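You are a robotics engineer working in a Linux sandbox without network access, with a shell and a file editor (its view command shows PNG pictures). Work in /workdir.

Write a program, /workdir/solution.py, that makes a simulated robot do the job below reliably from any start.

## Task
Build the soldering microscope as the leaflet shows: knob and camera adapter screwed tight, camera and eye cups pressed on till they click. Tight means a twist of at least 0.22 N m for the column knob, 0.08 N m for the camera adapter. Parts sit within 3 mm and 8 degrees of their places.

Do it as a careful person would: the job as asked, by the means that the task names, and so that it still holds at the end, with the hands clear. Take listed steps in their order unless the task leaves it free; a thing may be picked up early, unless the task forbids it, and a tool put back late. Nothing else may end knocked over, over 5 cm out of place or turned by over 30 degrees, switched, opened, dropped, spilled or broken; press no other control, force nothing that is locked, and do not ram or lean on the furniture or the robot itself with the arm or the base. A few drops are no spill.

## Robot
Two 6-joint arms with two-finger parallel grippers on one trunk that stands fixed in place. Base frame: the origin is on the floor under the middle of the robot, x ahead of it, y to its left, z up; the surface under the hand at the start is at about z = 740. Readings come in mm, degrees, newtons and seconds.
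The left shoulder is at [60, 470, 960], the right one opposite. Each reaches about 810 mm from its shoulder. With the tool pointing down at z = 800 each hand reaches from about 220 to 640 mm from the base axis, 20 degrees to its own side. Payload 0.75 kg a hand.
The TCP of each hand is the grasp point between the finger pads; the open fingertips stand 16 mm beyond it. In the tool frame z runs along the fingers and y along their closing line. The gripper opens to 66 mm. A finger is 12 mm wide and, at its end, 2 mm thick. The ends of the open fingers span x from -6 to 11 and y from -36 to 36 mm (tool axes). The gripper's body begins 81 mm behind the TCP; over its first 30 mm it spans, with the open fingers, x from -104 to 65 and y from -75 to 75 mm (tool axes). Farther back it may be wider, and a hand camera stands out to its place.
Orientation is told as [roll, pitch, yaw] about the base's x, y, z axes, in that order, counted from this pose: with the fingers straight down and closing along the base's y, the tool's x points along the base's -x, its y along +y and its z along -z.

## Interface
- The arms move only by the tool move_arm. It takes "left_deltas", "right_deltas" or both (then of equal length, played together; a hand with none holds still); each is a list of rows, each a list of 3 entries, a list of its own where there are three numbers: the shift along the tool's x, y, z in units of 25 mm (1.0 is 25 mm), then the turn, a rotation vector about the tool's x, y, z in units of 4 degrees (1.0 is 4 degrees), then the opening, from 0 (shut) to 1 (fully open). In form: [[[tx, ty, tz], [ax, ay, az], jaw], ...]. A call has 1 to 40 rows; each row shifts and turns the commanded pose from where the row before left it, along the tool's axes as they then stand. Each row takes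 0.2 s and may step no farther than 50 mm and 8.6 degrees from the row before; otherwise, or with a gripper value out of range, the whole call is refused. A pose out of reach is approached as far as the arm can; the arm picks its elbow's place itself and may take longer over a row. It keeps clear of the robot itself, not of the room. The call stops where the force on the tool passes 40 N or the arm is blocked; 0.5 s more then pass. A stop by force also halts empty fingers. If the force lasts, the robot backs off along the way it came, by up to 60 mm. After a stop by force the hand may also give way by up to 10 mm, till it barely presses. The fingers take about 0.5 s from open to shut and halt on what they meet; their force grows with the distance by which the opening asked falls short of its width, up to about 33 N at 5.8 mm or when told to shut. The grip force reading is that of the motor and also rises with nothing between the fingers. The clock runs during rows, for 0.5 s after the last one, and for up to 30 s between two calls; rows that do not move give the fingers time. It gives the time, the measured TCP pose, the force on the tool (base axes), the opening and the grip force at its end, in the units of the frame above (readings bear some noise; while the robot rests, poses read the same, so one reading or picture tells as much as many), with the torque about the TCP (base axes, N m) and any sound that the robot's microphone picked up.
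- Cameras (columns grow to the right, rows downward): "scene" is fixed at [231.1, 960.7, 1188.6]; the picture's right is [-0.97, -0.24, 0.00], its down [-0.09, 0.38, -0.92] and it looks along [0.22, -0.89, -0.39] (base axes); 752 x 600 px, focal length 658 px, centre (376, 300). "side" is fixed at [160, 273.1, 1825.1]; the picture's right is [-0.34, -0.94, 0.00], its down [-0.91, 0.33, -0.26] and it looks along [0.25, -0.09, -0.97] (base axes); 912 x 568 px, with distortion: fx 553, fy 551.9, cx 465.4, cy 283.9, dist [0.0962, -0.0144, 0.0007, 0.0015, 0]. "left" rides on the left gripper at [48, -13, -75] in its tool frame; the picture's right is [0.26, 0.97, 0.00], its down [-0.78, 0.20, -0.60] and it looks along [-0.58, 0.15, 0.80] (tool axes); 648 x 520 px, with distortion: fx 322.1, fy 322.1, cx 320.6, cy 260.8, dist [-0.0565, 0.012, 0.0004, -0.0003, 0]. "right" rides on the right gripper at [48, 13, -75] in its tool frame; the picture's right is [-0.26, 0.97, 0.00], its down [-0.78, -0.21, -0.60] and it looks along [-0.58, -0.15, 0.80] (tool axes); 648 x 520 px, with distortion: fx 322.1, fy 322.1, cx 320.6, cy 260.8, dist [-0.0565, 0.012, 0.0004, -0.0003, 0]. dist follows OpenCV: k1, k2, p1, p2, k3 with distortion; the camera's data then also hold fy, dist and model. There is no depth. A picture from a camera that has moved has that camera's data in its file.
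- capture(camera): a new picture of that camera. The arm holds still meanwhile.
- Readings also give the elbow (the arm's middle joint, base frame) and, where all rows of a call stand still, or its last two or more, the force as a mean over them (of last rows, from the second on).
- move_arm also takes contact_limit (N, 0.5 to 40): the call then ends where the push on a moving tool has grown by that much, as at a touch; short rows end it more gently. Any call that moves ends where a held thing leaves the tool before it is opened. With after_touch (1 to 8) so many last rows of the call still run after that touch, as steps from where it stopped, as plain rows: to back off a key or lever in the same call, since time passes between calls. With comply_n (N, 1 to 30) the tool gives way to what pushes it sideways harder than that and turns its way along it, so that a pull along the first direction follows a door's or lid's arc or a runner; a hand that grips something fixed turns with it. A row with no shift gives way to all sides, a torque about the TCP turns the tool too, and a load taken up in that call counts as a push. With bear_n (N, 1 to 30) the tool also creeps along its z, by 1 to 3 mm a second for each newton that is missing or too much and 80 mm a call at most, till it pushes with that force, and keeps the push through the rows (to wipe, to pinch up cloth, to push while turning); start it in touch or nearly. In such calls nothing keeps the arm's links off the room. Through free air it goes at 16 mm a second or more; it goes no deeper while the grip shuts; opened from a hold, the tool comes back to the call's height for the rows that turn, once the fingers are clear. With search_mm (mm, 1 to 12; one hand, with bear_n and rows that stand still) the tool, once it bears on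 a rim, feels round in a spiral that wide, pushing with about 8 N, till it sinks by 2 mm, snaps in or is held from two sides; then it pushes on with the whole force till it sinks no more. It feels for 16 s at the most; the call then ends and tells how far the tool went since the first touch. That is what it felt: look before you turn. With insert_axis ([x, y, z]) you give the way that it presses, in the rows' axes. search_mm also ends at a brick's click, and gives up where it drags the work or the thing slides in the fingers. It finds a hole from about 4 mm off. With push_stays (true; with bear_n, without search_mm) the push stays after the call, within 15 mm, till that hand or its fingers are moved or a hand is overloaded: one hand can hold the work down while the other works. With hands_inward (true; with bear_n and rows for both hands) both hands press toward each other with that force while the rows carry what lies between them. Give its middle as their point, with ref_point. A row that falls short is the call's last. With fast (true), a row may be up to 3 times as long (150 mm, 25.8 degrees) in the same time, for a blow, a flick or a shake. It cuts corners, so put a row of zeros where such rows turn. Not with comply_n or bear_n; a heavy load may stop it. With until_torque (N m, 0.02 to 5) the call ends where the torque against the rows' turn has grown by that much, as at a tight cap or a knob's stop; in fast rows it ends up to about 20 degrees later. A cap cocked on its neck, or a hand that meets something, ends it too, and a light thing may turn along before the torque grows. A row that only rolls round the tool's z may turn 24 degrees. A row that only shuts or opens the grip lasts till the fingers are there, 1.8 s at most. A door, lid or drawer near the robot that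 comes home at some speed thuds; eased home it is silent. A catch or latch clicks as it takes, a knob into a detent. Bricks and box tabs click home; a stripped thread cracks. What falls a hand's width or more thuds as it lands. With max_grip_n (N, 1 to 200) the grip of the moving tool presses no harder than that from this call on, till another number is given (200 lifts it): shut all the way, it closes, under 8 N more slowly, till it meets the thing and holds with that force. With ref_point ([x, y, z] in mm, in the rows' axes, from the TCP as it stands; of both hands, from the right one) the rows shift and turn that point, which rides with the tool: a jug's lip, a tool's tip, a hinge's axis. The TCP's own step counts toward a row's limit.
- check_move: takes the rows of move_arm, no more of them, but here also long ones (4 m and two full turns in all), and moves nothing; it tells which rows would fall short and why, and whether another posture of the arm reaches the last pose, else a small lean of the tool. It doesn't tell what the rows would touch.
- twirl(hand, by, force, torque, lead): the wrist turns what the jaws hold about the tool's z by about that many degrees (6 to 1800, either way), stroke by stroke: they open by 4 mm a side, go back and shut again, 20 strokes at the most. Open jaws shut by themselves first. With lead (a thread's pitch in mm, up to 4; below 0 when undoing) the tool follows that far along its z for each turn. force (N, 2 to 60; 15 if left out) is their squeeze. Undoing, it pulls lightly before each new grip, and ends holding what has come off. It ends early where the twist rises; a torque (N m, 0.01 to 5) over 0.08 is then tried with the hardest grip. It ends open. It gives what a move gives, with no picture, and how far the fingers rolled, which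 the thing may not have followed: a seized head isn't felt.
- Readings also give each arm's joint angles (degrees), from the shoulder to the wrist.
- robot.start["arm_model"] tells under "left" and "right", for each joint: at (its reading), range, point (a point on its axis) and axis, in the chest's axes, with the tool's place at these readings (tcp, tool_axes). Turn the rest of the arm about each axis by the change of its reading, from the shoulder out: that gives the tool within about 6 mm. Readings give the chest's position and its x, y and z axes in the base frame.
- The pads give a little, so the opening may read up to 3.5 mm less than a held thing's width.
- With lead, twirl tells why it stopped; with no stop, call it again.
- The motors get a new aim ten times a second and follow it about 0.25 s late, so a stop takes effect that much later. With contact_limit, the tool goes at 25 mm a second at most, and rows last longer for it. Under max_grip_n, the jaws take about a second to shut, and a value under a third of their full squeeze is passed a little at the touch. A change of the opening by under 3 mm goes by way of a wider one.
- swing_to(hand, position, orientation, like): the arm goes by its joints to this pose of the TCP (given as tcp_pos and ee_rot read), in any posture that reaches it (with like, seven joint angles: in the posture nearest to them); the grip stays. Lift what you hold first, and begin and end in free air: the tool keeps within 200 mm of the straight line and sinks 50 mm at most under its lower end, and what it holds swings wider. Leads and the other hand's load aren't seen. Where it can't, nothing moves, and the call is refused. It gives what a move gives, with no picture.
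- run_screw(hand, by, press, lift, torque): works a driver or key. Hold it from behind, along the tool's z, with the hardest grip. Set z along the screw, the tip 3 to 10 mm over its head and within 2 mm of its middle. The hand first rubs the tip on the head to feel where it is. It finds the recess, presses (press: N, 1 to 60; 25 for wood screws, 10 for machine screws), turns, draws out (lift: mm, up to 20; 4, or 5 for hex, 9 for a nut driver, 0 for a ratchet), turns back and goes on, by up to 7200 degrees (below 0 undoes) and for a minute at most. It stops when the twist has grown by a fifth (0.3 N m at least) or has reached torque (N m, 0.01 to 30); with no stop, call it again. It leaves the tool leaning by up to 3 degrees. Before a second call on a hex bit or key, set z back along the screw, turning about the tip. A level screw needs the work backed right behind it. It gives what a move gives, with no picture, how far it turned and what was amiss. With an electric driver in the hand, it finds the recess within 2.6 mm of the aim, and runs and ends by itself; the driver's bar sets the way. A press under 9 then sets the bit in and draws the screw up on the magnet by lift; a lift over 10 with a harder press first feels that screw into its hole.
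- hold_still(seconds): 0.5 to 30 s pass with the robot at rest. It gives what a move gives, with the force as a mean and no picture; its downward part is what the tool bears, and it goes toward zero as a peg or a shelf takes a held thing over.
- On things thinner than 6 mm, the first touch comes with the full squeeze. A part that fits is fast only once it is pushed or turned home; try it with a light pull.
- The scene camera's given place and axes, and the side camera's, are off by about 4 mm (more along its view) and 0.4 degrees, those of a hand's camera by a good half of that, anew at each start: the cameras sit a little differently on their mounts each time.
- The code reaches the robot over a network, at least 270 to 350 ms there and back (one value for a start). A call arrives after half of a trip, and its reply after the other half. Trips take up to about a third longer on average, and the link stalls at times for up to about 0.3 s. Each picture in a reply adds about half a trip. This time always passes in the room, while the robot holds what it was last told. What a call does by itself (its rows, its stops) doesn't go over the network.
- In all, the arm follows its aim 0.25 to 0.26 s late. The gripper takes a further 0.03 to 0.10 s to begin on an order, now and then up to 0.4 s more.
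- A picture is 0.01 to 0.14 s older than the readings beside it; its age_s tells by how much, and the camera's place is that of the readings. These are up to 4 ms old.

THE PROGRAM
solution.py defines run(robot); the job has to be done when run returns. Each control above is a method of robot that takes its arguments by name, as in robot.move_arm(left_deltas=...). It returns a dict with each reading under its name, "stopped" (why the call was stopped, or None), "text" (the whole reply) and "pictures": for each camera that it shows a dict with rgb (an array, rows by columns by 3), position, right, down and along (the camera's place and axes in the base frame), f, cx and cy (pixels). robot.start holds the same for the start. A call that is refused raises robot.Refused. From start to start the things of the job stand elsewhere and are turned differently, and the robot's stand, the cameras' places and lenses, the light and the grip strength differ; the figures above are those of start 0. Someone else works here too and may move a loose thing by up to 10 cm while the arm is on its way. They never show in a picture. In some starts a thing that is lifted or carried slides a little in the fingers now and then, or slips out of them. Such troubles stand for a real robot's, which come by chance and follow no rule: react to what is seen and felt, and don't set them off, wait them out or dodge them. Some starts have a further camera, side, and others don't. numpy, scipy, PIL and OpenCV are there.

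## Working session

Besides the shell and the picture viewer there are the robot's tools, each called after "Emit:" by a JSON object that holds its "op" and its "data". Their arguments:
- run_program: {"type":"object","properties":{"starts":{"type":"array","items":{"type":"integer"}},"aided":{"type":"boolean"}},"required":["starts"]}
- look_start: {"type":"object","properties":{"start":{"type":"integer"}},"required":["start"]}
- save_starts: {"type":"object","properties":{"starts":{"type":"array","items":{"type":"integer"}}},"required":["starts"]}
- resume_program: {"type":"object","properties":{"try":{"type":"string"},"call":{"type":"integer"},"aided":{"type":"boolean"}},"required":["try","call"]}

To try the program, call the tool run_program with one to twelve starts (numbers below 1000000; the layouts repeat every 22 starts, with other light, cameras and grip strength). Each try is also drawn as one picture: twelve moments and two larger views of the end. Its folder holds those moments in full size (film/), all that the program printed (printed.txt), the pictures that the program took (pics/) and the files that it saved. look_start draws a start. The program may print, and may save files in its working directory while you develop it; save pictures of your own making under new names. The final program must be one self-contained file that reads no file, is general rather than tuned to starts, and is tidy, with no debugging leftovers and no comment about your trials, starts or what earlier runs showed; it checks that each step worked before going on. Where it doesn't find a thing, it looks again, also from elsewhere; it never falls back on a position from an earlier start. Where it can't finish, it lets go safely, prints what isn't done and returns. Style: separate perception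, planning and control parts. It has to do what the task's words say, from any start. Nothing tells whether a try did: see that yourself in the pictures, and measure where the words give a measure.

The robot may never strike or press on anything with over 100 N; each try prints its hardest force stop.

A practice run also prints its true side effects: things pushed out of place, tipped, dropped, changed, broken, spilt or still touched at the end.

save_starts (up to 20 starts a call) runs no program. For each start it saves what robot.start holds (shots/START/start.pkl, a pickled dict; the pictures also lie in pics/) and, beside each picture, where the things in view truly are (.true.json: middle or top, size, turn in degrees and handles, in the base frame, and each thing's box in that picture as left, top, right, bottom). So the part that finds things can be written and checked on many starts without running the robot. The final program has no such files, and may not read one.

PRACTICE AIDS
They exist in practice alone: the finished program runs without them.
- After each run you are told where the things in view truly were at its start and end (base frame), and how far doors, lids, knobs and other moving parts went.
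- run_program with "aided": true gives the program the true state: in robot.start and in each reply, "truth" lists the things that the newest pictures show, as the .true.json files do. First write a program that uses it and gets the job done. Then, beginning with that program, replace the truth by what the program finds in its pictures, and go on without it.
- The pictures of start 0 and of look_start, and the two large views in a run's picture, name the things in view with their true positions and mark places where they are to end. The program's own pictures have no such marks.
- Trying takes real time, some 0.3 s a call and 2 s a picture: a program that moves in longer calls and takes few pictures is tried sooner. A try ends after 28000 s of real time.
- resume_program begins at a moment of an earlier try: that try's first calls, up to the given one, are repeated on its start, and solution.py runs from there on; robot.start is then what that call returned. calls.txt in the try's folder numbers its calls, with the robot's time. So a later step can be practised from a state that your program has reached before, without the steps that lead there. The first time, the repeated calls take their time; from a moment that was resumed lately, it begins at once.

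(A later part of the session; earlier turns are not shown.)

```bash
cd /workdir; wc -l src/*.py; cat src/k_job.py; cat dev/drv.py
```

```text
   379 src/a_geometry.py
   323 src/b_models.py
   525 src/c_vision.py
   378 src/d_detect.py
   131 src/e_paths.py
   405 src/f_grasps.py
   203 src/g_control.py
   208 src/h_scene.py
    13 src/head.py
   144 src/i_handling.py
   324 src/j_fitting.py
   147 src/k_job.py
  3180 total
# ======================================================================================
# The job: building step by step
# ======================================================================================


class Builder:
    """Takes the steps of the leaflet one by one, and tries again after a setback."""

    ATTEMPTS, STRAIGHT = 8, {FOCUS_ARM: 0.7, HEAD: 1.5, RING_LIGHT: 0.9}

    def __init__(self, robot):
        self.shop, self.steps = Workshop(robot), leaflet_steps()
        self.world, self.arms, self.handler = self.shop.world, self.shop.arms, Handler(self.shop)
        self.troubles, self.move = (Setback, robot.Refused, np.linalg.LinAlgError), None

    def plan(self, step):
        """The next carry for a step: of the handiest part of its kind, or else of a part that is in the way."""
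        things = [t for t in self.world.loose() if t.kind is step.kind]
        if not things:
            raise Setback(f"no {step.kind.name} has been found")
        planners = [self.shop.planner(thing) for thing in things]
        move = min((planner.plan(step) for planner in planners), key=lambda option: option[0])[1]
        carries = (lambda planner: planner.plan(step)[1], Planner.fetch)
        move = move or next(filter(None, (planner.make_way(step, carry) for carry in carries for planner in planners)), None)
        if move is None:
            raise self.handler.lose(things[0], "seems to lie where no hand can take it")
        return move

    def take_again(self, step):
        """Takes hold of a part that sits on its mate, but not yet fast; returns the arm."""
        thing, goal = step.thing, step.goal(self.world)
        height = apply(inverse(goal), thing.middle)[2] - thing.kind.middle[2]
        turn = 0.0 if thing.kind.is_round else -step.swing(self.world)
        thing.pose = goal @ pose(np.clip(height, 0, step.travel) * UP)
        thing.pose = thing.swung(turn)
        thing.allow(spread((0.5, 0.5, 1.0), 0.7))
        move = self.move = self.shop.planner(thing).in_place(HANDS, strokes=step.pitch > 0)
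        if move is None:
            raise Setback(f"no hand can take hold of the {thing.kind.name} again")
        arm = self.shop.take_arm(move.hand)
        arm.hold = Hold(thing, self.handler.close_on(arm, move, lambda: self.shop.look(arm, [thing], shaken=True)), move.contact)
        return arm

    def carry(self, step):
        """Carries a part for a step to its seat, by way of the bench if need be."""
        if step.thing is not None and step.thing.is_caught:
            return Fitting(self.handler, self.take_again(step), step, step.goal(self.world)).run()
        for _ in range(8):
            move = self.move = self.plan(step)
            note("==", move.thing.kind.name, move.hand, move.is_final, move.width, angle_between((move.goal @ move.grip)[:3, 2], -UP))
            arm = self.handler.pick(move)
            if arm is not None and move.is_final:
                step.thing = move.thing
                return Fitting(self.handler, arm, step, move.goal).run()
            if arm is not None:
                self.handler.set_down(arm, move.goal)
        raise Setback(f"the {step.kind.name} does not get to its place")

    def free_hands(self, step):
        """Gets the hands free after a setback; a part that is held and not fast goes back on the bench."""
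        handler = self.handler
        for arm in sorted(self.arms.values(), key=lambda arm: arm.held is not None):
            if arm.held is not None and handler.is_empty(arm):
                handler.lose(arm.held, "has fallen")
                arm.hold = None
            if arm.held is not None and not arm.held.is_caught:
                arm.relax()
                arm.glide(shifted(arm.tool, step.way_out(self.world, arm.held, 20.0)))
                self.shop.park(arm.partner)
                handler.look(arm)
                handler.set_down(arm, self.shop.planner(arm.held).put_away(arm.hand, arm.hold.place, handler.moves[arm.hand].opening))
            elif arm.jaw == 0 or arm.held is not None or self.shop.space(arm).gap(arm.q) < 5:
                handler.let_go(arm)

    def find_strays(self, step, attempt):
        """Looks for parts that went astray: round where they were, and then, if the step needs one, all over the table."""
        point, self.handler.astray = self.handler.astray, None
        if point is not None:
            self.shop.search(point, attempt)
            note("searched", [t.kind.name for t in self.world.parts if t.pose is None])
        if any(t.kind is step.kind and t.pose is None for t in self.world.parts):
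            self.shop.search(None, attempt)
            note("surveyed", [t.kind.name for t in self.world.parts if t.pose is None])

    def do(self, step):
        for attempt in range(self.ATTEMPTS):
            try:
                self.move = None
                if attempt:
                    self.free_hands(step)
                self.find_strays(step, attempt)
                return self.carry(step)
            except self.troubles as trouble:
                note("SETBACK", trouble)
                print(f"Trying again: {trouble}.")
                if self.move is not None and self.move.thing.pose is not None:
                    self.move.thing.shunned.append(self.move)
        raise Setback(f"the {step.kind.name} could not be fitted")

    def set_straight(self, kinds):
        """Turns back, one after the other, the parts of some kinds that have swung on their seats during the work."""
        steps = [step for step in self.steps if step.kind in kinds]
        for attempt in range(2 * len(steps) + 1):
            try:
                if attempt:
                    self.free_hands(steps[0])
                self.shop.review()
                swung = [step for step in steps if abs(step.swing(self.world)) > self.STRAIGHT[step.kind]]
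                note("review", FIT, [round(step.swing(self.world), 1) for step in steps], yaws())
                if not swung:
                    return
                self.handler.straighten(swung[min(attempt // 2, len(swung) - 1)])
            except self.troubles as trouble:
                note("SETBACK", trouble)
                print(f"Trying again: {trouble}.")

    def build(self):
        self.shop.take_stock()
        checkpoint(self, "stock")
        for step in self.steps:
            if step.kind is KNOB:
                self.set_straight((RING_LIGHT, FOCUS_ARM))
            self.do(step)
            checkpoint(self, f"{self.steps.index(step)}done")
            note("DONE", self.steps.index(step), step.kind.name)
        self.set_straight((HEAD,))

    def leave(self):
        """Lets go safely, takes the hands away and tells what is not done."""
        undone = [step for step in self.steps if step.thing is None or not step.thing.seated]
        actions = [functools.partial(self.free_hands, step) for step in undone[:1]]
        for action in actions + [functools.partial(self.shop.park, arm) for arm in self.arms.values()]:
            try:
                if self.world.fixtures is not None:
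                    action()
            except self.troubles as trouble:
                print(f"While taking the hands away: {trouble}.")
        print(f"Not fitted: {', '.join(step.kind.name for step in undone)}." if undone else "The microscope is built.")


def run(robot):
    builder = Builder(robot)
    try:
        builder.build()
    except builder.troubles as trouble:
        print(f"Giving up: {trouble}.")
    builder.leave()
from c import *
import traceback
with_overlays()
START=int(os.getcwd().split('_start')[1]) if '_start' in os.getcwd() else -1
def limit(minutes):
    old=Rec.__getattr__
    def ga(s,n):
        if n in('move_arm','capture') and time.time()-s.t0>60*minutes: raise End()
        return old(s,n)
    Rec.__getattr__=ga
def chain_(robot,which=None,attempts=4,prepare=None):
    b=Builder(Rec(robot)); b.ATTEMPTS=attempts
    try:
        b.shop.take_stock(); checkpoint(b,'stock'); note('missing',[t.kind.name for t in b.world.parts if t.pose is None])
        if prepare: prepare(b)
        for i,step in enumerate(b.steps):
            if which is not None and i not in which: continue
            if step.on is not None and not(step.on.thing and step.on.thing.seated): continue
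            try: b.do(step); checkpoint(b,f'{i}done'); note('DONE',i,step.kind.name)
            except Setback as e:
                note('GAVE UP',e)
                if i in(5,7,8): return
                b.free_hands(step)
        b.STRAIGHT={s.kind:b.STRAIGHT[s.kind] for s in [b.steps[k] for k in(8,12,5)] if s.thing and s.thing.seated}
        b.set_straight(); checkpoint(b,'alldone'); note('FINISHED'); b.leave()
    except End: note('TIME UP')
    except Exception: note('CRASH',traceback.format_exc())
```

```bash
cd /workdir; cat src/j_fitting.py
```

```text
# ======================================================================================
# Control: fitting a part to its mate
# ======================================================================================


class Mating:
    """A part on its way to the pose `goal` at its seat; its places are those of its mouth, in a frame at the mate's entrance."""

    def __init__(self, world, step, goal):
        self.world, self.step, self.thing = world, step, step.thing
        self.mouth = inverse(goal) @ step.goal(world) @ pose(step.mouth)
        self.dip, self.guided = (7.5, 3.0) if step.travel > 40 else (min(5.0, step.travel + 1), min(1.8, 0.55 * step.travel))

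    @property
    def gate(self):
        return self.step.goal(self.world) @ pose(self.step.mouth + self.step.travel * UP)

    @property
    def axis(self):
        return self.gate[:3, 2]

    @property
    def state(self):
        return inverse(self.gate) @ self.thing.pose @ self.mouth

    @property
    def aside(self):
        return norm(self.state[:2, 3])

    @property
    def depth(self):
        return -self.state[2, 3]

    @property
    def height(self):
        """How far the part is from its seat."""
        return self.step.travel - self.depth

    @property
    def is_home(self):
        """Whether the part sits in its place; one that swings on its seat is set straight later."""
        turn = vec_of(self.state[:3, :3]) * [1, 1, self.step.kind not in SWINGING]
        return abs(self.height) < np.clip(0.4 * self.step.travel, 1.8, 2.6) and self.aside < 3 and norm(turn) < 6

    def has_entered(self, margin=0.0):
        """Whether the mate guides the part, or else the part is so well over it that it may be let go."""
        if self.step.drop > self.step.travel:
            return (self.aside < 0.6 + margin and self.depth > -3.5) or (self.aside < 1.6 and self.depth > 0.6)
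        return self.aside < 2.5 + 0.3 * self.depth and self.depth > self.guided + margin

    def place(self, height, aside=(0, 0), turn=None):
        """The part's pose with its mouth at some height over the entrance."""
        return self.gate @ pose((*aside, height), turn) @ inverse(self.mouth)


class Strokes:
    """Turns a part on its thread by arcs about the thread's axis, with a new grip for each."""

    def __init__(self, arm, mating, opening):
        self.arm, self.mating, self.opening = arm, mating, opening
        self.grip, self.turned = inverse(arm.hold.place), 0.0
        self.first, self.last = 0, 0

    def tool(self, turn):
        sunk = min(self.turned / 360 * self.mating.step.pitch + 0.4, self.mating.step.travel)
        return self.mating.place(-sunk, turn=rot_z(turn)) @ self.grip

    @property
    def at(self):
        return yaw_of(inverse(self.mating.gate) @ self.arm.tool @ inverse(self.grip) @ self.mating.mouth)

    def limit(self, space, way, most):
        """How far the hand can go round one way, in reach and with room."""
        turn, before = 0, self.arm.q
        while abs(turn) < most:
            tool = self.tool(turn + way)
            q, low = space.reach(tool), shifted(tool, -self.mating.step.travel * self.mating.axis)
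            if q is None or np.abs(q - before).max() > 26 or awkwardness(q) > 2.8 or room_of(space.field, low[None], self.opening)[0] < LEAST_ROOM:
                break
            turn, before = turn + way, q
        return turn

    def find_range(self, space):
        self.last = self.limit(space, -5, 90)
        self.first = self.limit(space, 5, 115 + self.last)
        return self.first - self.last

    def sweep(self, share):
        """The room that the arm takes on a share of its range."""
        tools = [self.tool(turn) for turn in np.linspace(self.first * share, self.last * share, 6)]
        return [arm_solid(self.arm.hand, self.arm.calibration.rough_joints(tool), tool, self.opening) for tool in tools]

    def arc(self, end, pace):
        """Postures on the way to a turn, at most `pace` degrees apart, and closer where the wrist swings fast."""
        turns = np.linspace(self.at, end, 25)
        postures = self.arm.calibration.rough_joints(np.array([self.tool(turn) for turn in turns]))
        length = np.r_[0, np.cumsum(np.fmax(np.abs(np.diff(turns)) / pace, np.abs(np.diff(postures, axis=0)).max(1) / 13) + 1e-9)]
        return self.arm.postures_along([self.tool(turn) for turn in np.interp(eased(length[-1]) * length[-1], length, turns)])

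    def turn(self, press=0.0, pace=6.0, **options):
        """Grips the part and turns it on; returns how far."""
        arm, start = self.arm, self.at
        arm.jaw = 0.0
        arm.push(self.arc(self.last, pace), -press * self.mating.axis, wait=1, **options)
        self.turned += start - self.at
        return start - self.at

    def go_back(self):
        arm, goal = self.arm, self.tool(self.first)
        arm.jaw = self.opening / FULL_OPENING
        arm.follow(self.arc(self.first, 7.0), wait=1)
        for _ in range(2):
            if norm(twist_between(goal, arm.tool)[:3]) > 3.5:
                note("  back", twist_between(goal, arm.tool)[:3], arm.stopped or "")
                arm.learn(goal, 0.5)
                RunUp(arm, goal, self.mating.axis).to(goal)


class Fitting(Mating):
    """One hand brings the part that it holds home, while the other watches or holds the work."""

    def __init__(self, handler, arm, step, goal):
        super().__init__(handler.world, step, goal)
        self.handler, self.shop, self.arm = handler, handler.shop, arm
        self.helper, self.run_up, self.name, self.is_resumed = None, None, step.kind.name, step.thing.is_caught
        arm.sounds.clear()

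    def tool(self, height, aside=(0, 0)):
        return self.place(height, aside) @ inverse(self.arm.hold.place)

    @property
    def has_clicked(self):
        return self.arm.sounds[-1:] in (["snap"], ["click"])

    def look(self, shaken=False):
        self.handler.look(self.arm, self.helper, shaken)

    def hover(self):
        """Brings the part's mouth close over its mate, and the other hand's camera beside it."""
        self.shop.go(self.arm, [self.tool(height) for height in (30, 45)])
        self.look()
        tell(self, "above", FIT)
        self.helper = self.shop.watch(self.arm, self.gate[:3, 3] + 8 * self.axis)
        self.run_up = RunUp(self.arm, self.tool(0), self.axis)
        for height, gain in ((15, 0.9), (4, 0.7)):
            self.run_up.to(self.tool(height))
            self.arm.learn(self.tool(height), gain)
            self.look()
            tell(self, "hover", FIT)

    def enter(self):
        """Dips the part's mouth at its mate till it goes in."""
        step, random = self.step, np.random.default_rng(0)
        for attempt in range(14):
            aside = random.normal(size=2) * 0.06 * attempt * (step.drop < step.travel)
            self.run_up.to(self.tool(-self.dip, aside))
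            tell(self, "try", aside)
            if self.has_entered(0.4) or attempt % 3 == 1:
                self.look(shaken=True)
                tell(self, "look", FIT)
                if self.has_entered(0.04 * attempt * (step.drop > step.travel)):
                    return
            self.arm.learn(self.tool(0, aside), 0.6, self.axis)
        raise Setback(f"the {self.name} does not go in")

    def slide_home(self):
        """Lowers the part along its mate in short moves, backing off where it sticks; tells whether it stayed on it."""
        arm, step, sticks = self.arm, self.step, 0
        while self.height > 4 and sticks < 3:
            depth = min(self.depth + 20, step.travel - 1)
            arm.press(self.tool(-depth), step=6.0)
            tell(self, "slid")
            if self.depth < depth - 5 or self.aside > 4:
                sticks += 1
                arm.press(self.tool(2 - self.depth, self.state[:2, 3] / 2))
                self.look(shaken=True)
                tell(self, "stuck", FIT)
                if self.depth < 6 or self.aside > 8:
                    return False
            elif depth == step.travel - 1:
                break
        for again in range(2 * (sticks < 3)):
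            if self.height > step.drop + 0.3 or (self.is_resumed and not again):
                arm.press(self.tool(-step.travel - 1.5), -3 * self.axis)
                tell(self, "pressed")
        return True

    def insert(self):
        for _ in range(3):
            self.enter()
            if self.slide_home():
                return True
            self.arm.glide(shifted(self.arm.tool, max(self.depth + 8, 0) * self.axis), 6.0)
        raise Setback(f"the {self.name} sticks")

    def touch(self):
        """Centres the part over a mate that may hold it from the first touch on, and sets it on lightly."""
        for _ in range(4):
            self.run_up.to(self.tool(4))
            tell(self, "hop")
            miss = self.aside
            self.arm.learn(self.tool(4), 0.6)
            if miss < 0.6:
                break
        self.look()
        tell(self, "look", FIT)
        self.run_up.to(self.tool(-1.5))
        tell(self, "touch")
        self.look(shaken=True)
        tell(self, "look", FIT, yaws())

    def snap(self):
        """Presses the part on, harder each time, till it clicks; tells whether it did, or is fully on all the same."""
        arm, self.thing.is_caught = self.arm, True
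        for force in (0, 4, 7, 10, 13):
            if self.has_clicked:
                return True
            arm.press(self.tool(-self.step.travel), -force * self.axis)
            tell(self, "press", force)
            if not self.has_clicked:
                self.look(shaken=True)
                tell(self, "look", FIT, yaws())
            if self.aside > 4:
                self.thing.is_caught = False
                raise Setback(f"the {self.name} has slid off its seat")
        return self.has_clicked or self.height < 1.5

    def make_room(self, strokes):
        """Finds the range for the strokes, and returns the force with which they have to press.

        A bearer that would turn along is held by the other hand or else pressed on its seat.
        """
        arm, bearer = self.arm, self.step.bearer(self.world)
        if bearer.seated:
            strokes.find_range(self.shop.space(arm, alone=True))
            if self.handler.steady(arm.partner, bearer, map(strokes.sweep, (1.0, 0.7, 0.4, 0.0))):
                if strokes.find_range(self.shop.space(arm)) >= 25:
                    return 0.0
                self.handler.let_go(arm.partner)
        self.shop.park(arm.partner)
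        if strokes.find_range(self.shop.space(arm)) < 20:
            raise Setback(f"there is no room to turn the {self.name}")
        return 14.0 * bearer.seated

    def screw(self):
        """Turns the part down its thread; tells whether its twist has then stopped three strokes running."""
        arm, step, self.helper, self.thing.is_caught = self.arm, self.step, None, True
        strokes, stops = Strokes(arm, self, self.handler.moves[arm.hand].opening), 0
        press = self.make_room(strokes)
        note("range", strokes.first, strokes.last, press)
        if not self.is_resumed:
            strokes.turn(max(press, 2.0))
        tell(self, "turn")
        while stops < 3 and strokes.turned < 360 * (step.travel / step.pitch + 3):
            strokes.go_back()
            turned = strokes.turn(press, 3.0 if stops else 6.0, until_torque=step.twist + 0.08)
            tell(self, "turn", strokes.turned, turned, arm.opening, arm.torque * 100, yaws(arm))
            if self.handler.is_empty(arm):
                return False
            stops = 1 + stops * (turned < 10) if "torque" in (arm.stopped or "") else 0
        return stops == 3

    def seek(self, views):
        """Finds where about its mate some views show the part; tells whether they do."""
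        step, tilts = self.step, [np.eye(3)] + [rot_vec(rot_z(turn) @ (10, 0, 0)) for turn in (0, 90, 180, 270)]
        places = [self.place(height, turn=tilt) for height in np.linspace(-step.travel, 0, 3) for tilt in tilts]
        if not step.kind.is_round:
            places += [self.place(-step.travel, turn=rot_z(side * turn)) for side in (1, -1) for turn in (7, 15, 26, 40)]
        return best_place(self.thing, places, spread(2.5, 4.0), views, self.world) > 0.5

    def confirm(self, is_fast):
        """Looks at the part that was let go, if need be from elsewhere too, and makes sure that it sits in its place.

        A part that was felt or heard to lock counts as fitted, unless it is seen to stand high.
        """
        arm, step, thing, views = self.arm, self.step, self.thing, []
        for turn in (None, 40, -40):
            thing.pose = self.place(-step.travel)
            thing.allow(spread(1.5, 2.0))
            if turn is not None:
                sight = rot_z(turn) @ unit((thing.middle - shoulder(arm.hand)) * [1, 1, 0]) - 0.6 * UP
                self.shop.face(arm, thing.middle, np.add((130, 180, 250), thing.kind.radius), sight)
            fit = self.shop.look(arm, [thing], None if views else self.helper, views, shaken=True)
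            views = fit.views
            tell(self, "left", FIT, yaws())
            if fit.support(thing) > 0.6 and self.is_home:
                return
        is_seen = self.seek(views)
        tell(self, "found", is_seen)
        if step.locks and is_fast and not (is_seen and self.height > 3):
            thing.pose = self.place(-step.travel)
        elif not is_seen:
            raise self.handler.lose(thing, "is not in its place")
        elif not self.is_home:
            slides_on = self.depth > self.guided and (step.travel > 40 or (step.travel > 7 and not self.is_resumed))
            thing.is_caught = self.aside < 3 and (self.depth > -1 if step.locks else slides_on)
            raise Setback(f"the {self.name} does not sit right")

    def bring_home(self):
        """Puts the part on its mate, unless it is there, and makes it fast; tells whether that seems done."""
        if not self.is_resumed:
            self.hover()
        if not self.step.locks:
            return self.slide_home() if self.is_resumed else self.insert()
        if not self.is_resumed:
            self.touch()
        return self.snap() if self.step.clicks else self.screw()

    def run(self):
        try:
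            is_fast = self.bring_home()
        except Slip:
            if self.aside > 10 or self.depth < -8:
                raise
            is_fast = self.has_clicked
        for arm in (self.arm, self.arm.partner):
            if arm.jaw == 0 or arm.hold is not None:
                self.handler.let_go(arm)
        is_fast = is_fast and not (self.step.clicks and self.arm.sounds[-1:] == ["pop"])
        self.confirm(is_fast)
        self.thing.is_caught = self.step.locks
        if self.step.locks and not is_fast:
            raise Setback(f"the {self.name} is not fast")
        self.thing.seat_on(self.step.bearer(self.world), self.place(-self.step.travel))
```

```bash
cd /workdir; cat src/h_scene.py src/i_handling.py
```

```text
# ======================================================================================
# Control: taking the arms round the room, and looking
# ======================================================================================


class Workshop:
    """The two arms and what they know of the table."""

    def __init__(self, robot):
        self.robot, self.world = robot, World()
        self.arms = {hand: Arm(robot, hand) for hand in HANDS}
        for hand, arm in self.arms.items():
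            arm.partner = self.arms[OTHER[hand]]

    def space(self, arm, alone=False):
        """The room as an arm meets it now, or would without the other."""
        load = None if arm.held is None else apply(arm.hold.place, arm.held.kind.skin)
        field = self.world.field([arm.held], [] if alone else [arm.partner.solid])
        return Space(arm.calibration, field, max(arm.opening, arm.jaw * FULL_OPENING), load)

    def try_to_go(self, arm, postures, space=None):
        """Takes an arm to the first of some joint postures to which it has a free route; tells whether it had."""
        space = space or self.space(arm)
        routes = (space.route(arm.q, q) for q in itertools.islice((q for q in postures if q is not None), 4))
        route = next(filter(None, routes), None)
        if route is not None:
            arm.travel(*route)
            if arm.stopped:
                raise Setback(f"the {arm.hand} arm was stopped on its way: {arm.stopped}")
        return route is not None

    def go(self, arm, tools):
        """Takes the tool to the first of some poses that leaves it room, or else to the roomiest."""
        space = self.space(arm)
        postures = [q for q in map(arm.calibration.joints, tools) if q is not None]
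        if not self.try_to_go(arm, sorted(postures, key=lambda q: -min(space.gap(q), 17.0)), space):
            raise Setback(f"the {arm.hand} arm finds no free way")

    def face(self, arm, point, distances, direction, near=None, unhidden=True):
        """Points a hand's camera at a point; tells whether that could be done."""
        space = self.space(arm)
        obstacles = Solid.union([self.world.obstacles([arm.held, arm.partner.held]), arm.partner.solid]) if unhidden else None
        return self.try_to_go(arm, space.lookouts(point, distances, direction, arm.q if near is None else near, obstacles), space)

    def park(self, arm):
        """Takes an arm out of the way, if it has a free route."""
        return np.abs(arm.q - PARKED).max() < 6 or self.try_to_go(arm, [PARKED])

    def take_arm(self, hand):
        """The arm of that side, with the other one out of its way."""
        arm = self.arms[hand]
        if not (self.park(arm.partner) or (self.park(arm) and self.park(arm.partner))):
            raise Setback(f"the {arm.partner.hand} arm finds no way out")
        return arm

    def shot(self, arm):
        """A picture from a hand's camera, with what both arms hide in it."""
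        view, other = arm.picture(), arm.partner
        camera = inverse(arm.tool @ arm.calibration.mount)
        view.blockers = finger_blockers(camera @ arm.tool, arm.opening) + finger_blockers(camera @ other.tool, other.opening)
        view.blockers += other.solid.subset(np.s_[2:]).placed(camera).bounding_planes()
        return arm, view, arm.q

    def look(self, arm, things=(), helper=None, earlier=(), shaken=False):
        """Takes pictures, and fits the hands' cameras, what the first holds, the assembly and the given things to them."""
        seated = sorted(self.world.seated(), key=lambda t: t.solid.distance(arm.tool[None, :3, 3], 999)[0])
        shots = [self.shot(a) for a in (arm, helper) if a is not None]
        near = [thing for top in [*things, *seated[:4]] for thing in top.stack if thing is not self.world.stand]
        return self.interpret(shots, list(dict.fromkeys(near)), earlier, shaken)

    def interpret(self, shots, things=(), earlier=(), shaken=False):
        """Fits cameras and things to new shots and earlier views, and learns from that where the arms truly are."""
        world, (holder, first, posture), marks = self.world, shots[0], [self.world.mat, self.world.stand, *things]
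        world.steady(shaken)
        changes = [arm.calibration.place(view, q) for arm, view, q in shots]
        views, hold = [view for _, view, _ in shots] + list(earlier), holder.hold
        before = {mover: mover.pose for mover in [world.stand, *world.seated(), *things, *views]}

        def run_fit():
            for mover, where in before.items():
                mover.pose = where
            if hold is not None:
                hold.ready(first.pose @ inverse(holder.calibration.mount))
            return Fit(views, marks + [holder.held] * (hold is not None), world, holder.held).run()

        fit = run_fit()
        for thing in world.seated():
            if has_swung(thing, fit):
                before.update({rider: rider.pose for rider in world.seated() if thing in rider.stack})
                world.steady(shaken)
                fit = run_fit()
        if hold is not None:
            if hold.has_slipped(fit, holder.calibration.mount):
                fit = run_fit()
            hold.take_in(fit, holder.calibration.mount)
        placed = False
        for (arm, view, _), change in reversed(list(zip(shots, changes))):
            found, expected = fit.tally(marks, [view])
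            placed = found > max(25, 0.5 * expected) or (placed and fit.support(holder.held, views[1:]) > 0.5)
            if placed:
                arm.calibration.learn(change, twist_between(before[view], view.pose), view.cov, fit.cov_of(view))
                view.cov = fit.cov_of(view)
            else:
                view.pose = before[view]
        keep_what_shows(fit, [thing for thing in (world.stand, *world.parts) if thing in before], before)
        if hold is not None:
            holder.held.pose = holder.calibration.tool(posture) @ hold.place
        return fit

    def watch(self, holder, point):
        """Brings the other hand's camera to where it sees a point from aside of the holder's line of sight."""
        helper, across = holder.partner, unit(holder.tool[:3, 1] * [1, 1, 0])
        natural = unit((point - shoulder(helper.hand)) * [1, 1, 0])
        direction = unit(across * np.sign(across @ natural) + natural) - 0.4 * UP
        return helper if self.face(helper, point, (150, 190, 250, 320), direction) else None

    def locate_stand(self):
        """Finds the mat with the stand on it; its pose then anchors everything else."""
        pictures = {name: picture for name, picture in self.robot.start["pictures"].items() if name not in HANDS}
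        for _ in range(3):
            views = [View(picture) for picture in pictures.values()]
            where = find_mat(views)
            if where is not None:
                both = Thing(MAT_WITH_STAND, where, spread((8, 8, 0), (0, 0, 1.5)))
                Fit(views, [both], self.world).run()
                self.world.mat.pose = self.world.stand.pose = both.pose
                return
            pictures = {name: self.robot.capture(camera=name)["pictures"][name] for name in pictures}
        raise Setback("the mat is not in sight")

    def sweep(self, arm, spots, turn=0.0):
        """Shots from above of some points of the bench, each from its distance and from a side of its own."""
        shots = []
        for index, (point, distance) in enumerate(spots):
            direction = unit(point - shoulder(arm.hand)) * [0.5, 0.5, 0] + rot_z(140 * index + turn) @ [0.25, 0, -1]
            if self.face(arm, point, (distance, distance + 70), direction, unhidden=False):
                shots.append(self.shot(arm))
        return shots

    def survey(self, turn=0.0):
        """Looks over the whole table with both hands; returns the views."""
        views = []
        for hand in HANDS:
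            arm, side = self.take_arm(hand), SIDE[hand]
            spots = [((0, 40 * side), 360), ((-50, 0), 330)]
            for row, y in enumerate((80, 200, 320, 450)):
                spots += [((x, y * side), 265 + x / 8) for x in (-140, 20, 180)[::1 - 2 * (row % 2)]]
            shots = self.sweep(arm, [(apply(self.world.mat.pose, (*spot, 15)), distance) for spot, distance in spots], turn)
            if not arm.calibration.is_mounted:
                arm.calibration.mount = fit_mount(hand, [(view, arm.opening) for _, view, _ in shots[::3]])
                arm.calibration.is_mounted = True
                for _, view, _ in shots:
                    view.blockers = finger_blockers(inverse(arm.calibration.mount), arm.opening)
            views += [self.interpret([shot]).views[0] for shot in shots]
        return views

    def take_stock(self):
        """Finds all that is on the table, with the arms kept well above it meanwhile."""
        world = self.world
        self.locate_stand()
        behind = apply(world.stand.pose, (COLUMN_X + 90, 0, 0))[0]
        world.clutter = [Solid.of(box((190, 1300), (-1200, 1200), (TABLE_Z, TABLE_Z + 85), WOOD)
                                  + box((behind, 1300), (-1200, 1200), (TABLE_Z, TABLE_Z + 280), WOOD))]
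        world.map_fixtures()
        views = self.survey()
        world.clutter = []
        finder = Finder(views, world)
        finder.find_leaflet()
        finder.find_cloths()
        for thing, guess in finder.find(world.parts).items():
            if guess.lift:
                world.clutter.append(Solid.of(tube(16, -guess.lift, -0.5, WOOD, at=thing.pose[:3, 3])))
        world.map_fixtures()

    def face_assembly(self, arm):
        """Points a hand's camera at the assembly from its side of the front; tells whether that could be done."""
        arm.jaw, point = 1.0, apply(self.world.stand.pose, (30, 0, 150))
        return self.face(arm, point, (290, 340, 400), (0.8, -0.45 * SIDE[arm.hand], -0.4), unhidden=False)

    def review(self):
        """Looks at the assembly with both hands."""
        arms = [arm for arm in self.arms.values() if self.face_assembly(arm)]
        if not arms:
            raise Setback("no hand gets a view of the microscope")
        return self.interpret([self.shot(arm) for arm in arms], self.world.seated(), shaken=True)

    def planner(self, thing, further=()):
        return Planner(self.world, {hand: arm.calibration for hand, arm in self.arms.items()}, thing, further=further)

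    def search(self, point, attempt):
        """Looks for the parts that have gone astray, round a point or else all over the table; each attempt from other sides."""
        world, turn = self.world, 50.0 * attempt + 70 * (point is None)
        for arm in self.arms.values():
            arm.jaw = 1.0
        if point is None:
            views = self.survey(turn)
        else:
            arm = self.take_arm(min(HANDS, key=lambda hand: norm(point - shoulder(hand))))
            spots = [(np.r_[point[:2], TABLE_Z + 20] + rot_z(turn + angle) @ (55, 0, 0), 270) for angle in (0, 90, 180, 270)]
            views = [self.interpret([shot]).views[0] for shot in self.sweep(arm, spots, turn)]
        if views:
            for thing in world.loose():
                world.loosen(thing)
                nearest = sorted(views, key=lambda view: norm(view.eye - thing.middle))[:4]
                where, fit = thing.pose, Fit(nearest, [thing], world).run(rough=False)
                if fit.support(thing) < 0.6:
                    thing.pose = None if fit.misses(thing) else where
            Finder(views, world).find([t for t in world.parts if t.pose is None], max(0.66 - 0.04 * attempt, 0.5))
# ======================================================================================
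# Control: taking hold of parts and putting them down
# ======================================================================================


class Handler:
    """Picks, carries and pushes parts; it knows each hand's latest move, and where a part went astray."""

    def __init__(self, shop):
        self.shop, self.world = shop, shop.world
        self.moves, self.astray = {}, None

    def lose(self, thing, why):
        self.astray, thing.pose, thing.is_caught = thing.middle, None, False
        return Setback(f"the {thing.kind.name} {why}")

    def is_empty(self, arm):
        return arm.opening < self.moves[arm.hand].width - 6

    def inspect(self, arm, thing, earlier=()):
        """Looks at a loose part and at those round it, and notes which are no longer there."""
        others = [t for t in self.world.loose() if t is not thing]
        others = sorted(others, key=lambda t: norm(t.middle - thing.middle))[:0 if earlier else 3]
        for loose in (thing, *others):
            self.world.loosen(loose, 2.0 if loose is thing else 0.7)
        fit = self.shop.look(arm, [thing, *others], earlier=earlier)
        note("inspect", thing, fit, *[f"{t.kind.name} {fit.tally([t])}" for t in others])
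        for loose in (thing, *others):
            if fit.misses(loose, fit.views[:1], 0.5 if loose is thing else 0.25) or (earlier and fit.tally([loose])[0] < 40):
                raise self.lose(loose, "is not where it was")
        return fit.views[0]

    def close_on(self, arm, move, look):
        """Brings the fingers round a part, with a look on the way, and shuts them; returns its pose in the tool frame."""
        thing, self.moves[arm.hand], arm.jaw = move.thing, move, move.opening / FULL_OPENING

        def tool(back):
            return shifted(thing.pose @ move.grip @ pose(-back * UP), -1.5 * (thing.kind is WASHER) * UP)

        self.shop.go(arm, [tool(back) for back in (45, 60, 80)])
        if norm(arm.tool[:3, 3] - tool(0)[:3, 3]) > 54:
            arm.glide(tool(45), 10.0)
        run_up = RunUp(arm, tool(0), -tool(0)[:3, 2], 30.0)
        run_up.to(tool(29))
        arm.learn(tool(29), 0.9)
        look()
        for _ in range(3):
            run_up.to(tool(0))
            miss = twist_between(tool(0), arm.tool)[:3]
            note("in", miss, arm.stopped or "")
            if not 1.6 < norm(miss) < 7 or arm.stopped:
                break
            arm.learn(tool(0), 0.7)
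        if norm(miss) > 3.5:
            raise Setback(f"the fingers do not get round the {thing.kind.name}")
        place = inverse(arm.tool) @ thing.pose
        arm.set_jaw(0, 5)
        note("shut", move.width, arm.opening)
        if not -4.5 < arm.opening - move.width < 2.5:
            raise Setback(f"the fingers have not closed on the {thing.kind.name}")
        return shifted(place, [0, -apply(place, move.grip[:3, 3])[1], 0])

    def pick(self, move):
        """Takes a part up; returns the arm, or None if the part lies otherwise than was thought."""
        thing, planned, tool = move.thing, move.thing.pose, move.thing.pose @ move.grip
        arm = self.shop.take_arm(move.hand)
        arm.jaw = move.opening / FULL_OPENING
        sight, side = (tool @ arm.calibration.mount)[:3, 2], tool[:3, 1]
        slant = sight * [0.7, 0.7, 1] + side * math.copysign(0.6, side @ (thing.middle - shoulder(arm.hand))) - 0.2 * UP
        near = arm.calibration.joints(tool @ pose(-30 * UP))
        self.shop.face(arm, thing.middle, np.add((150, 200, 280), thing.kind.radius), slant, near)
        far = self.inspect(arm, thing)
        if thing.kind.difference(planned, thing.pose) > 6:
            return None
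        arm.hold = Hold(thing, self.close_on(arm, move, lambda: self.inspect(arm, thing, [far])), move.contact)
        arm.glide(shifted(arm.tool, move.lift))
        self.look(arm)
        note("held", thing, FIT, twist_between(arm.hold.rest, arm.hold.place))
        return arm

    def look(self, arm, helper=None, shaken=False):
        """Looks at a held part, and makes sure that it is still there."""
        self.shop.look(arm, (), helper, shaken=shaken)
        if self.is_empty(arm):
            raise Slip(f"the {arm.held.kind.name} has slipped from the fingers")

    def let_go(self, arm):
        arm.relax()
        arm.hold = None
        arm.set_jaw(self.moves[arm.hand].opening if arm.hand in self.moves else arm.opening, 4)
        arm.glide(arm.tool @ pose(-38 * UP), 10.0)

    def set_down(self, arm, goal):
        thing = arm.held

        def tool(rise):
            return shifted(goal, rise * UP) @ inverse(arm.hold.place)

        self.shop.go(arm, [tool(rise) for rise in (30, 50, 80)])
        self.look(arm)
        arm.glide(tool(-1.0), 7.0)
        for _ in range(2):
            if thing.pose[2, 3] > goal[2, 3] + 1.5:
                arm.glide(tool(-2.0), 3.0)
        note("down", twist_between(tool(0), arm.tool), arm.force)
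        self.let_go(arm)
        self.inspect(arm, thing)

    def steady(self, arm, thing, choices):
        """A hand takes hold of a seated part, clear of the first set of solids that allows it; tells whether it could."""
        move = next(filter(None, (self.shop.planner(thing, solids).in_place([arm.hand]) for solids in choices)), None)
        if move is not None:
            note("steady", move.width, (thing.pose @ move.grip)[:3, 2], move.grip[:3, 3])
            self.close_on(arm, move, lambda: self.shop.look(arm, [thing]))
        return move is not None

    def straighten(self, step):
        """Turns a seated part that has swung aside back to its place, with the tips of shut fingers."""
        thing, move = step.thing, self.shop.planner(step.thing).poke(step.swing(self.world))
        if move is None:
            raise Setback(f"the {thing.kind.name} cannot be set straight")
        arm = self.shop.take_arm(move.hand)
        self.moves[arm.hand], arm.jaw = move, 0.0

        def tool(back):
            straight = turned_about(thing.pose, apply(thing.pose, step.mouth), rot_z(step.swing(self.world)))
            return shifted(straight @ move.grip, back * move.lift)

        def swung():
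            return (thing.pose @ move.grip - tool(0))[:3, 3] @ move.lift

        self.shop.go(arm, [tool(swung() + back) for back in (22, 35)])
        helper = arm.partner if self.shop.face_assembly(arm.partner) else None
        run_up, aim = RunUp(arm, tool(0), move.lift), 0.0
        run_up.to(tool(swung() + 7))
        arm.learn(tool(swung() + 7), 0.8)
        for attempt in range(4):
            self.shop.look(arm, [thing], helper, shaken=True)
            note("poke", thing, FIT, step.swing(self.world), swung(), twist_between(tool(0), arm.tool)[:3], arm.force, yaws())
            if swung() < 0.6:
                break
            aim = max(aim - 0.7 * swung() * (attempt > 0), -4.0)
            run_up.to(tool(aim))
        arm.glide(tool(swung() + 25), 8.0)
```

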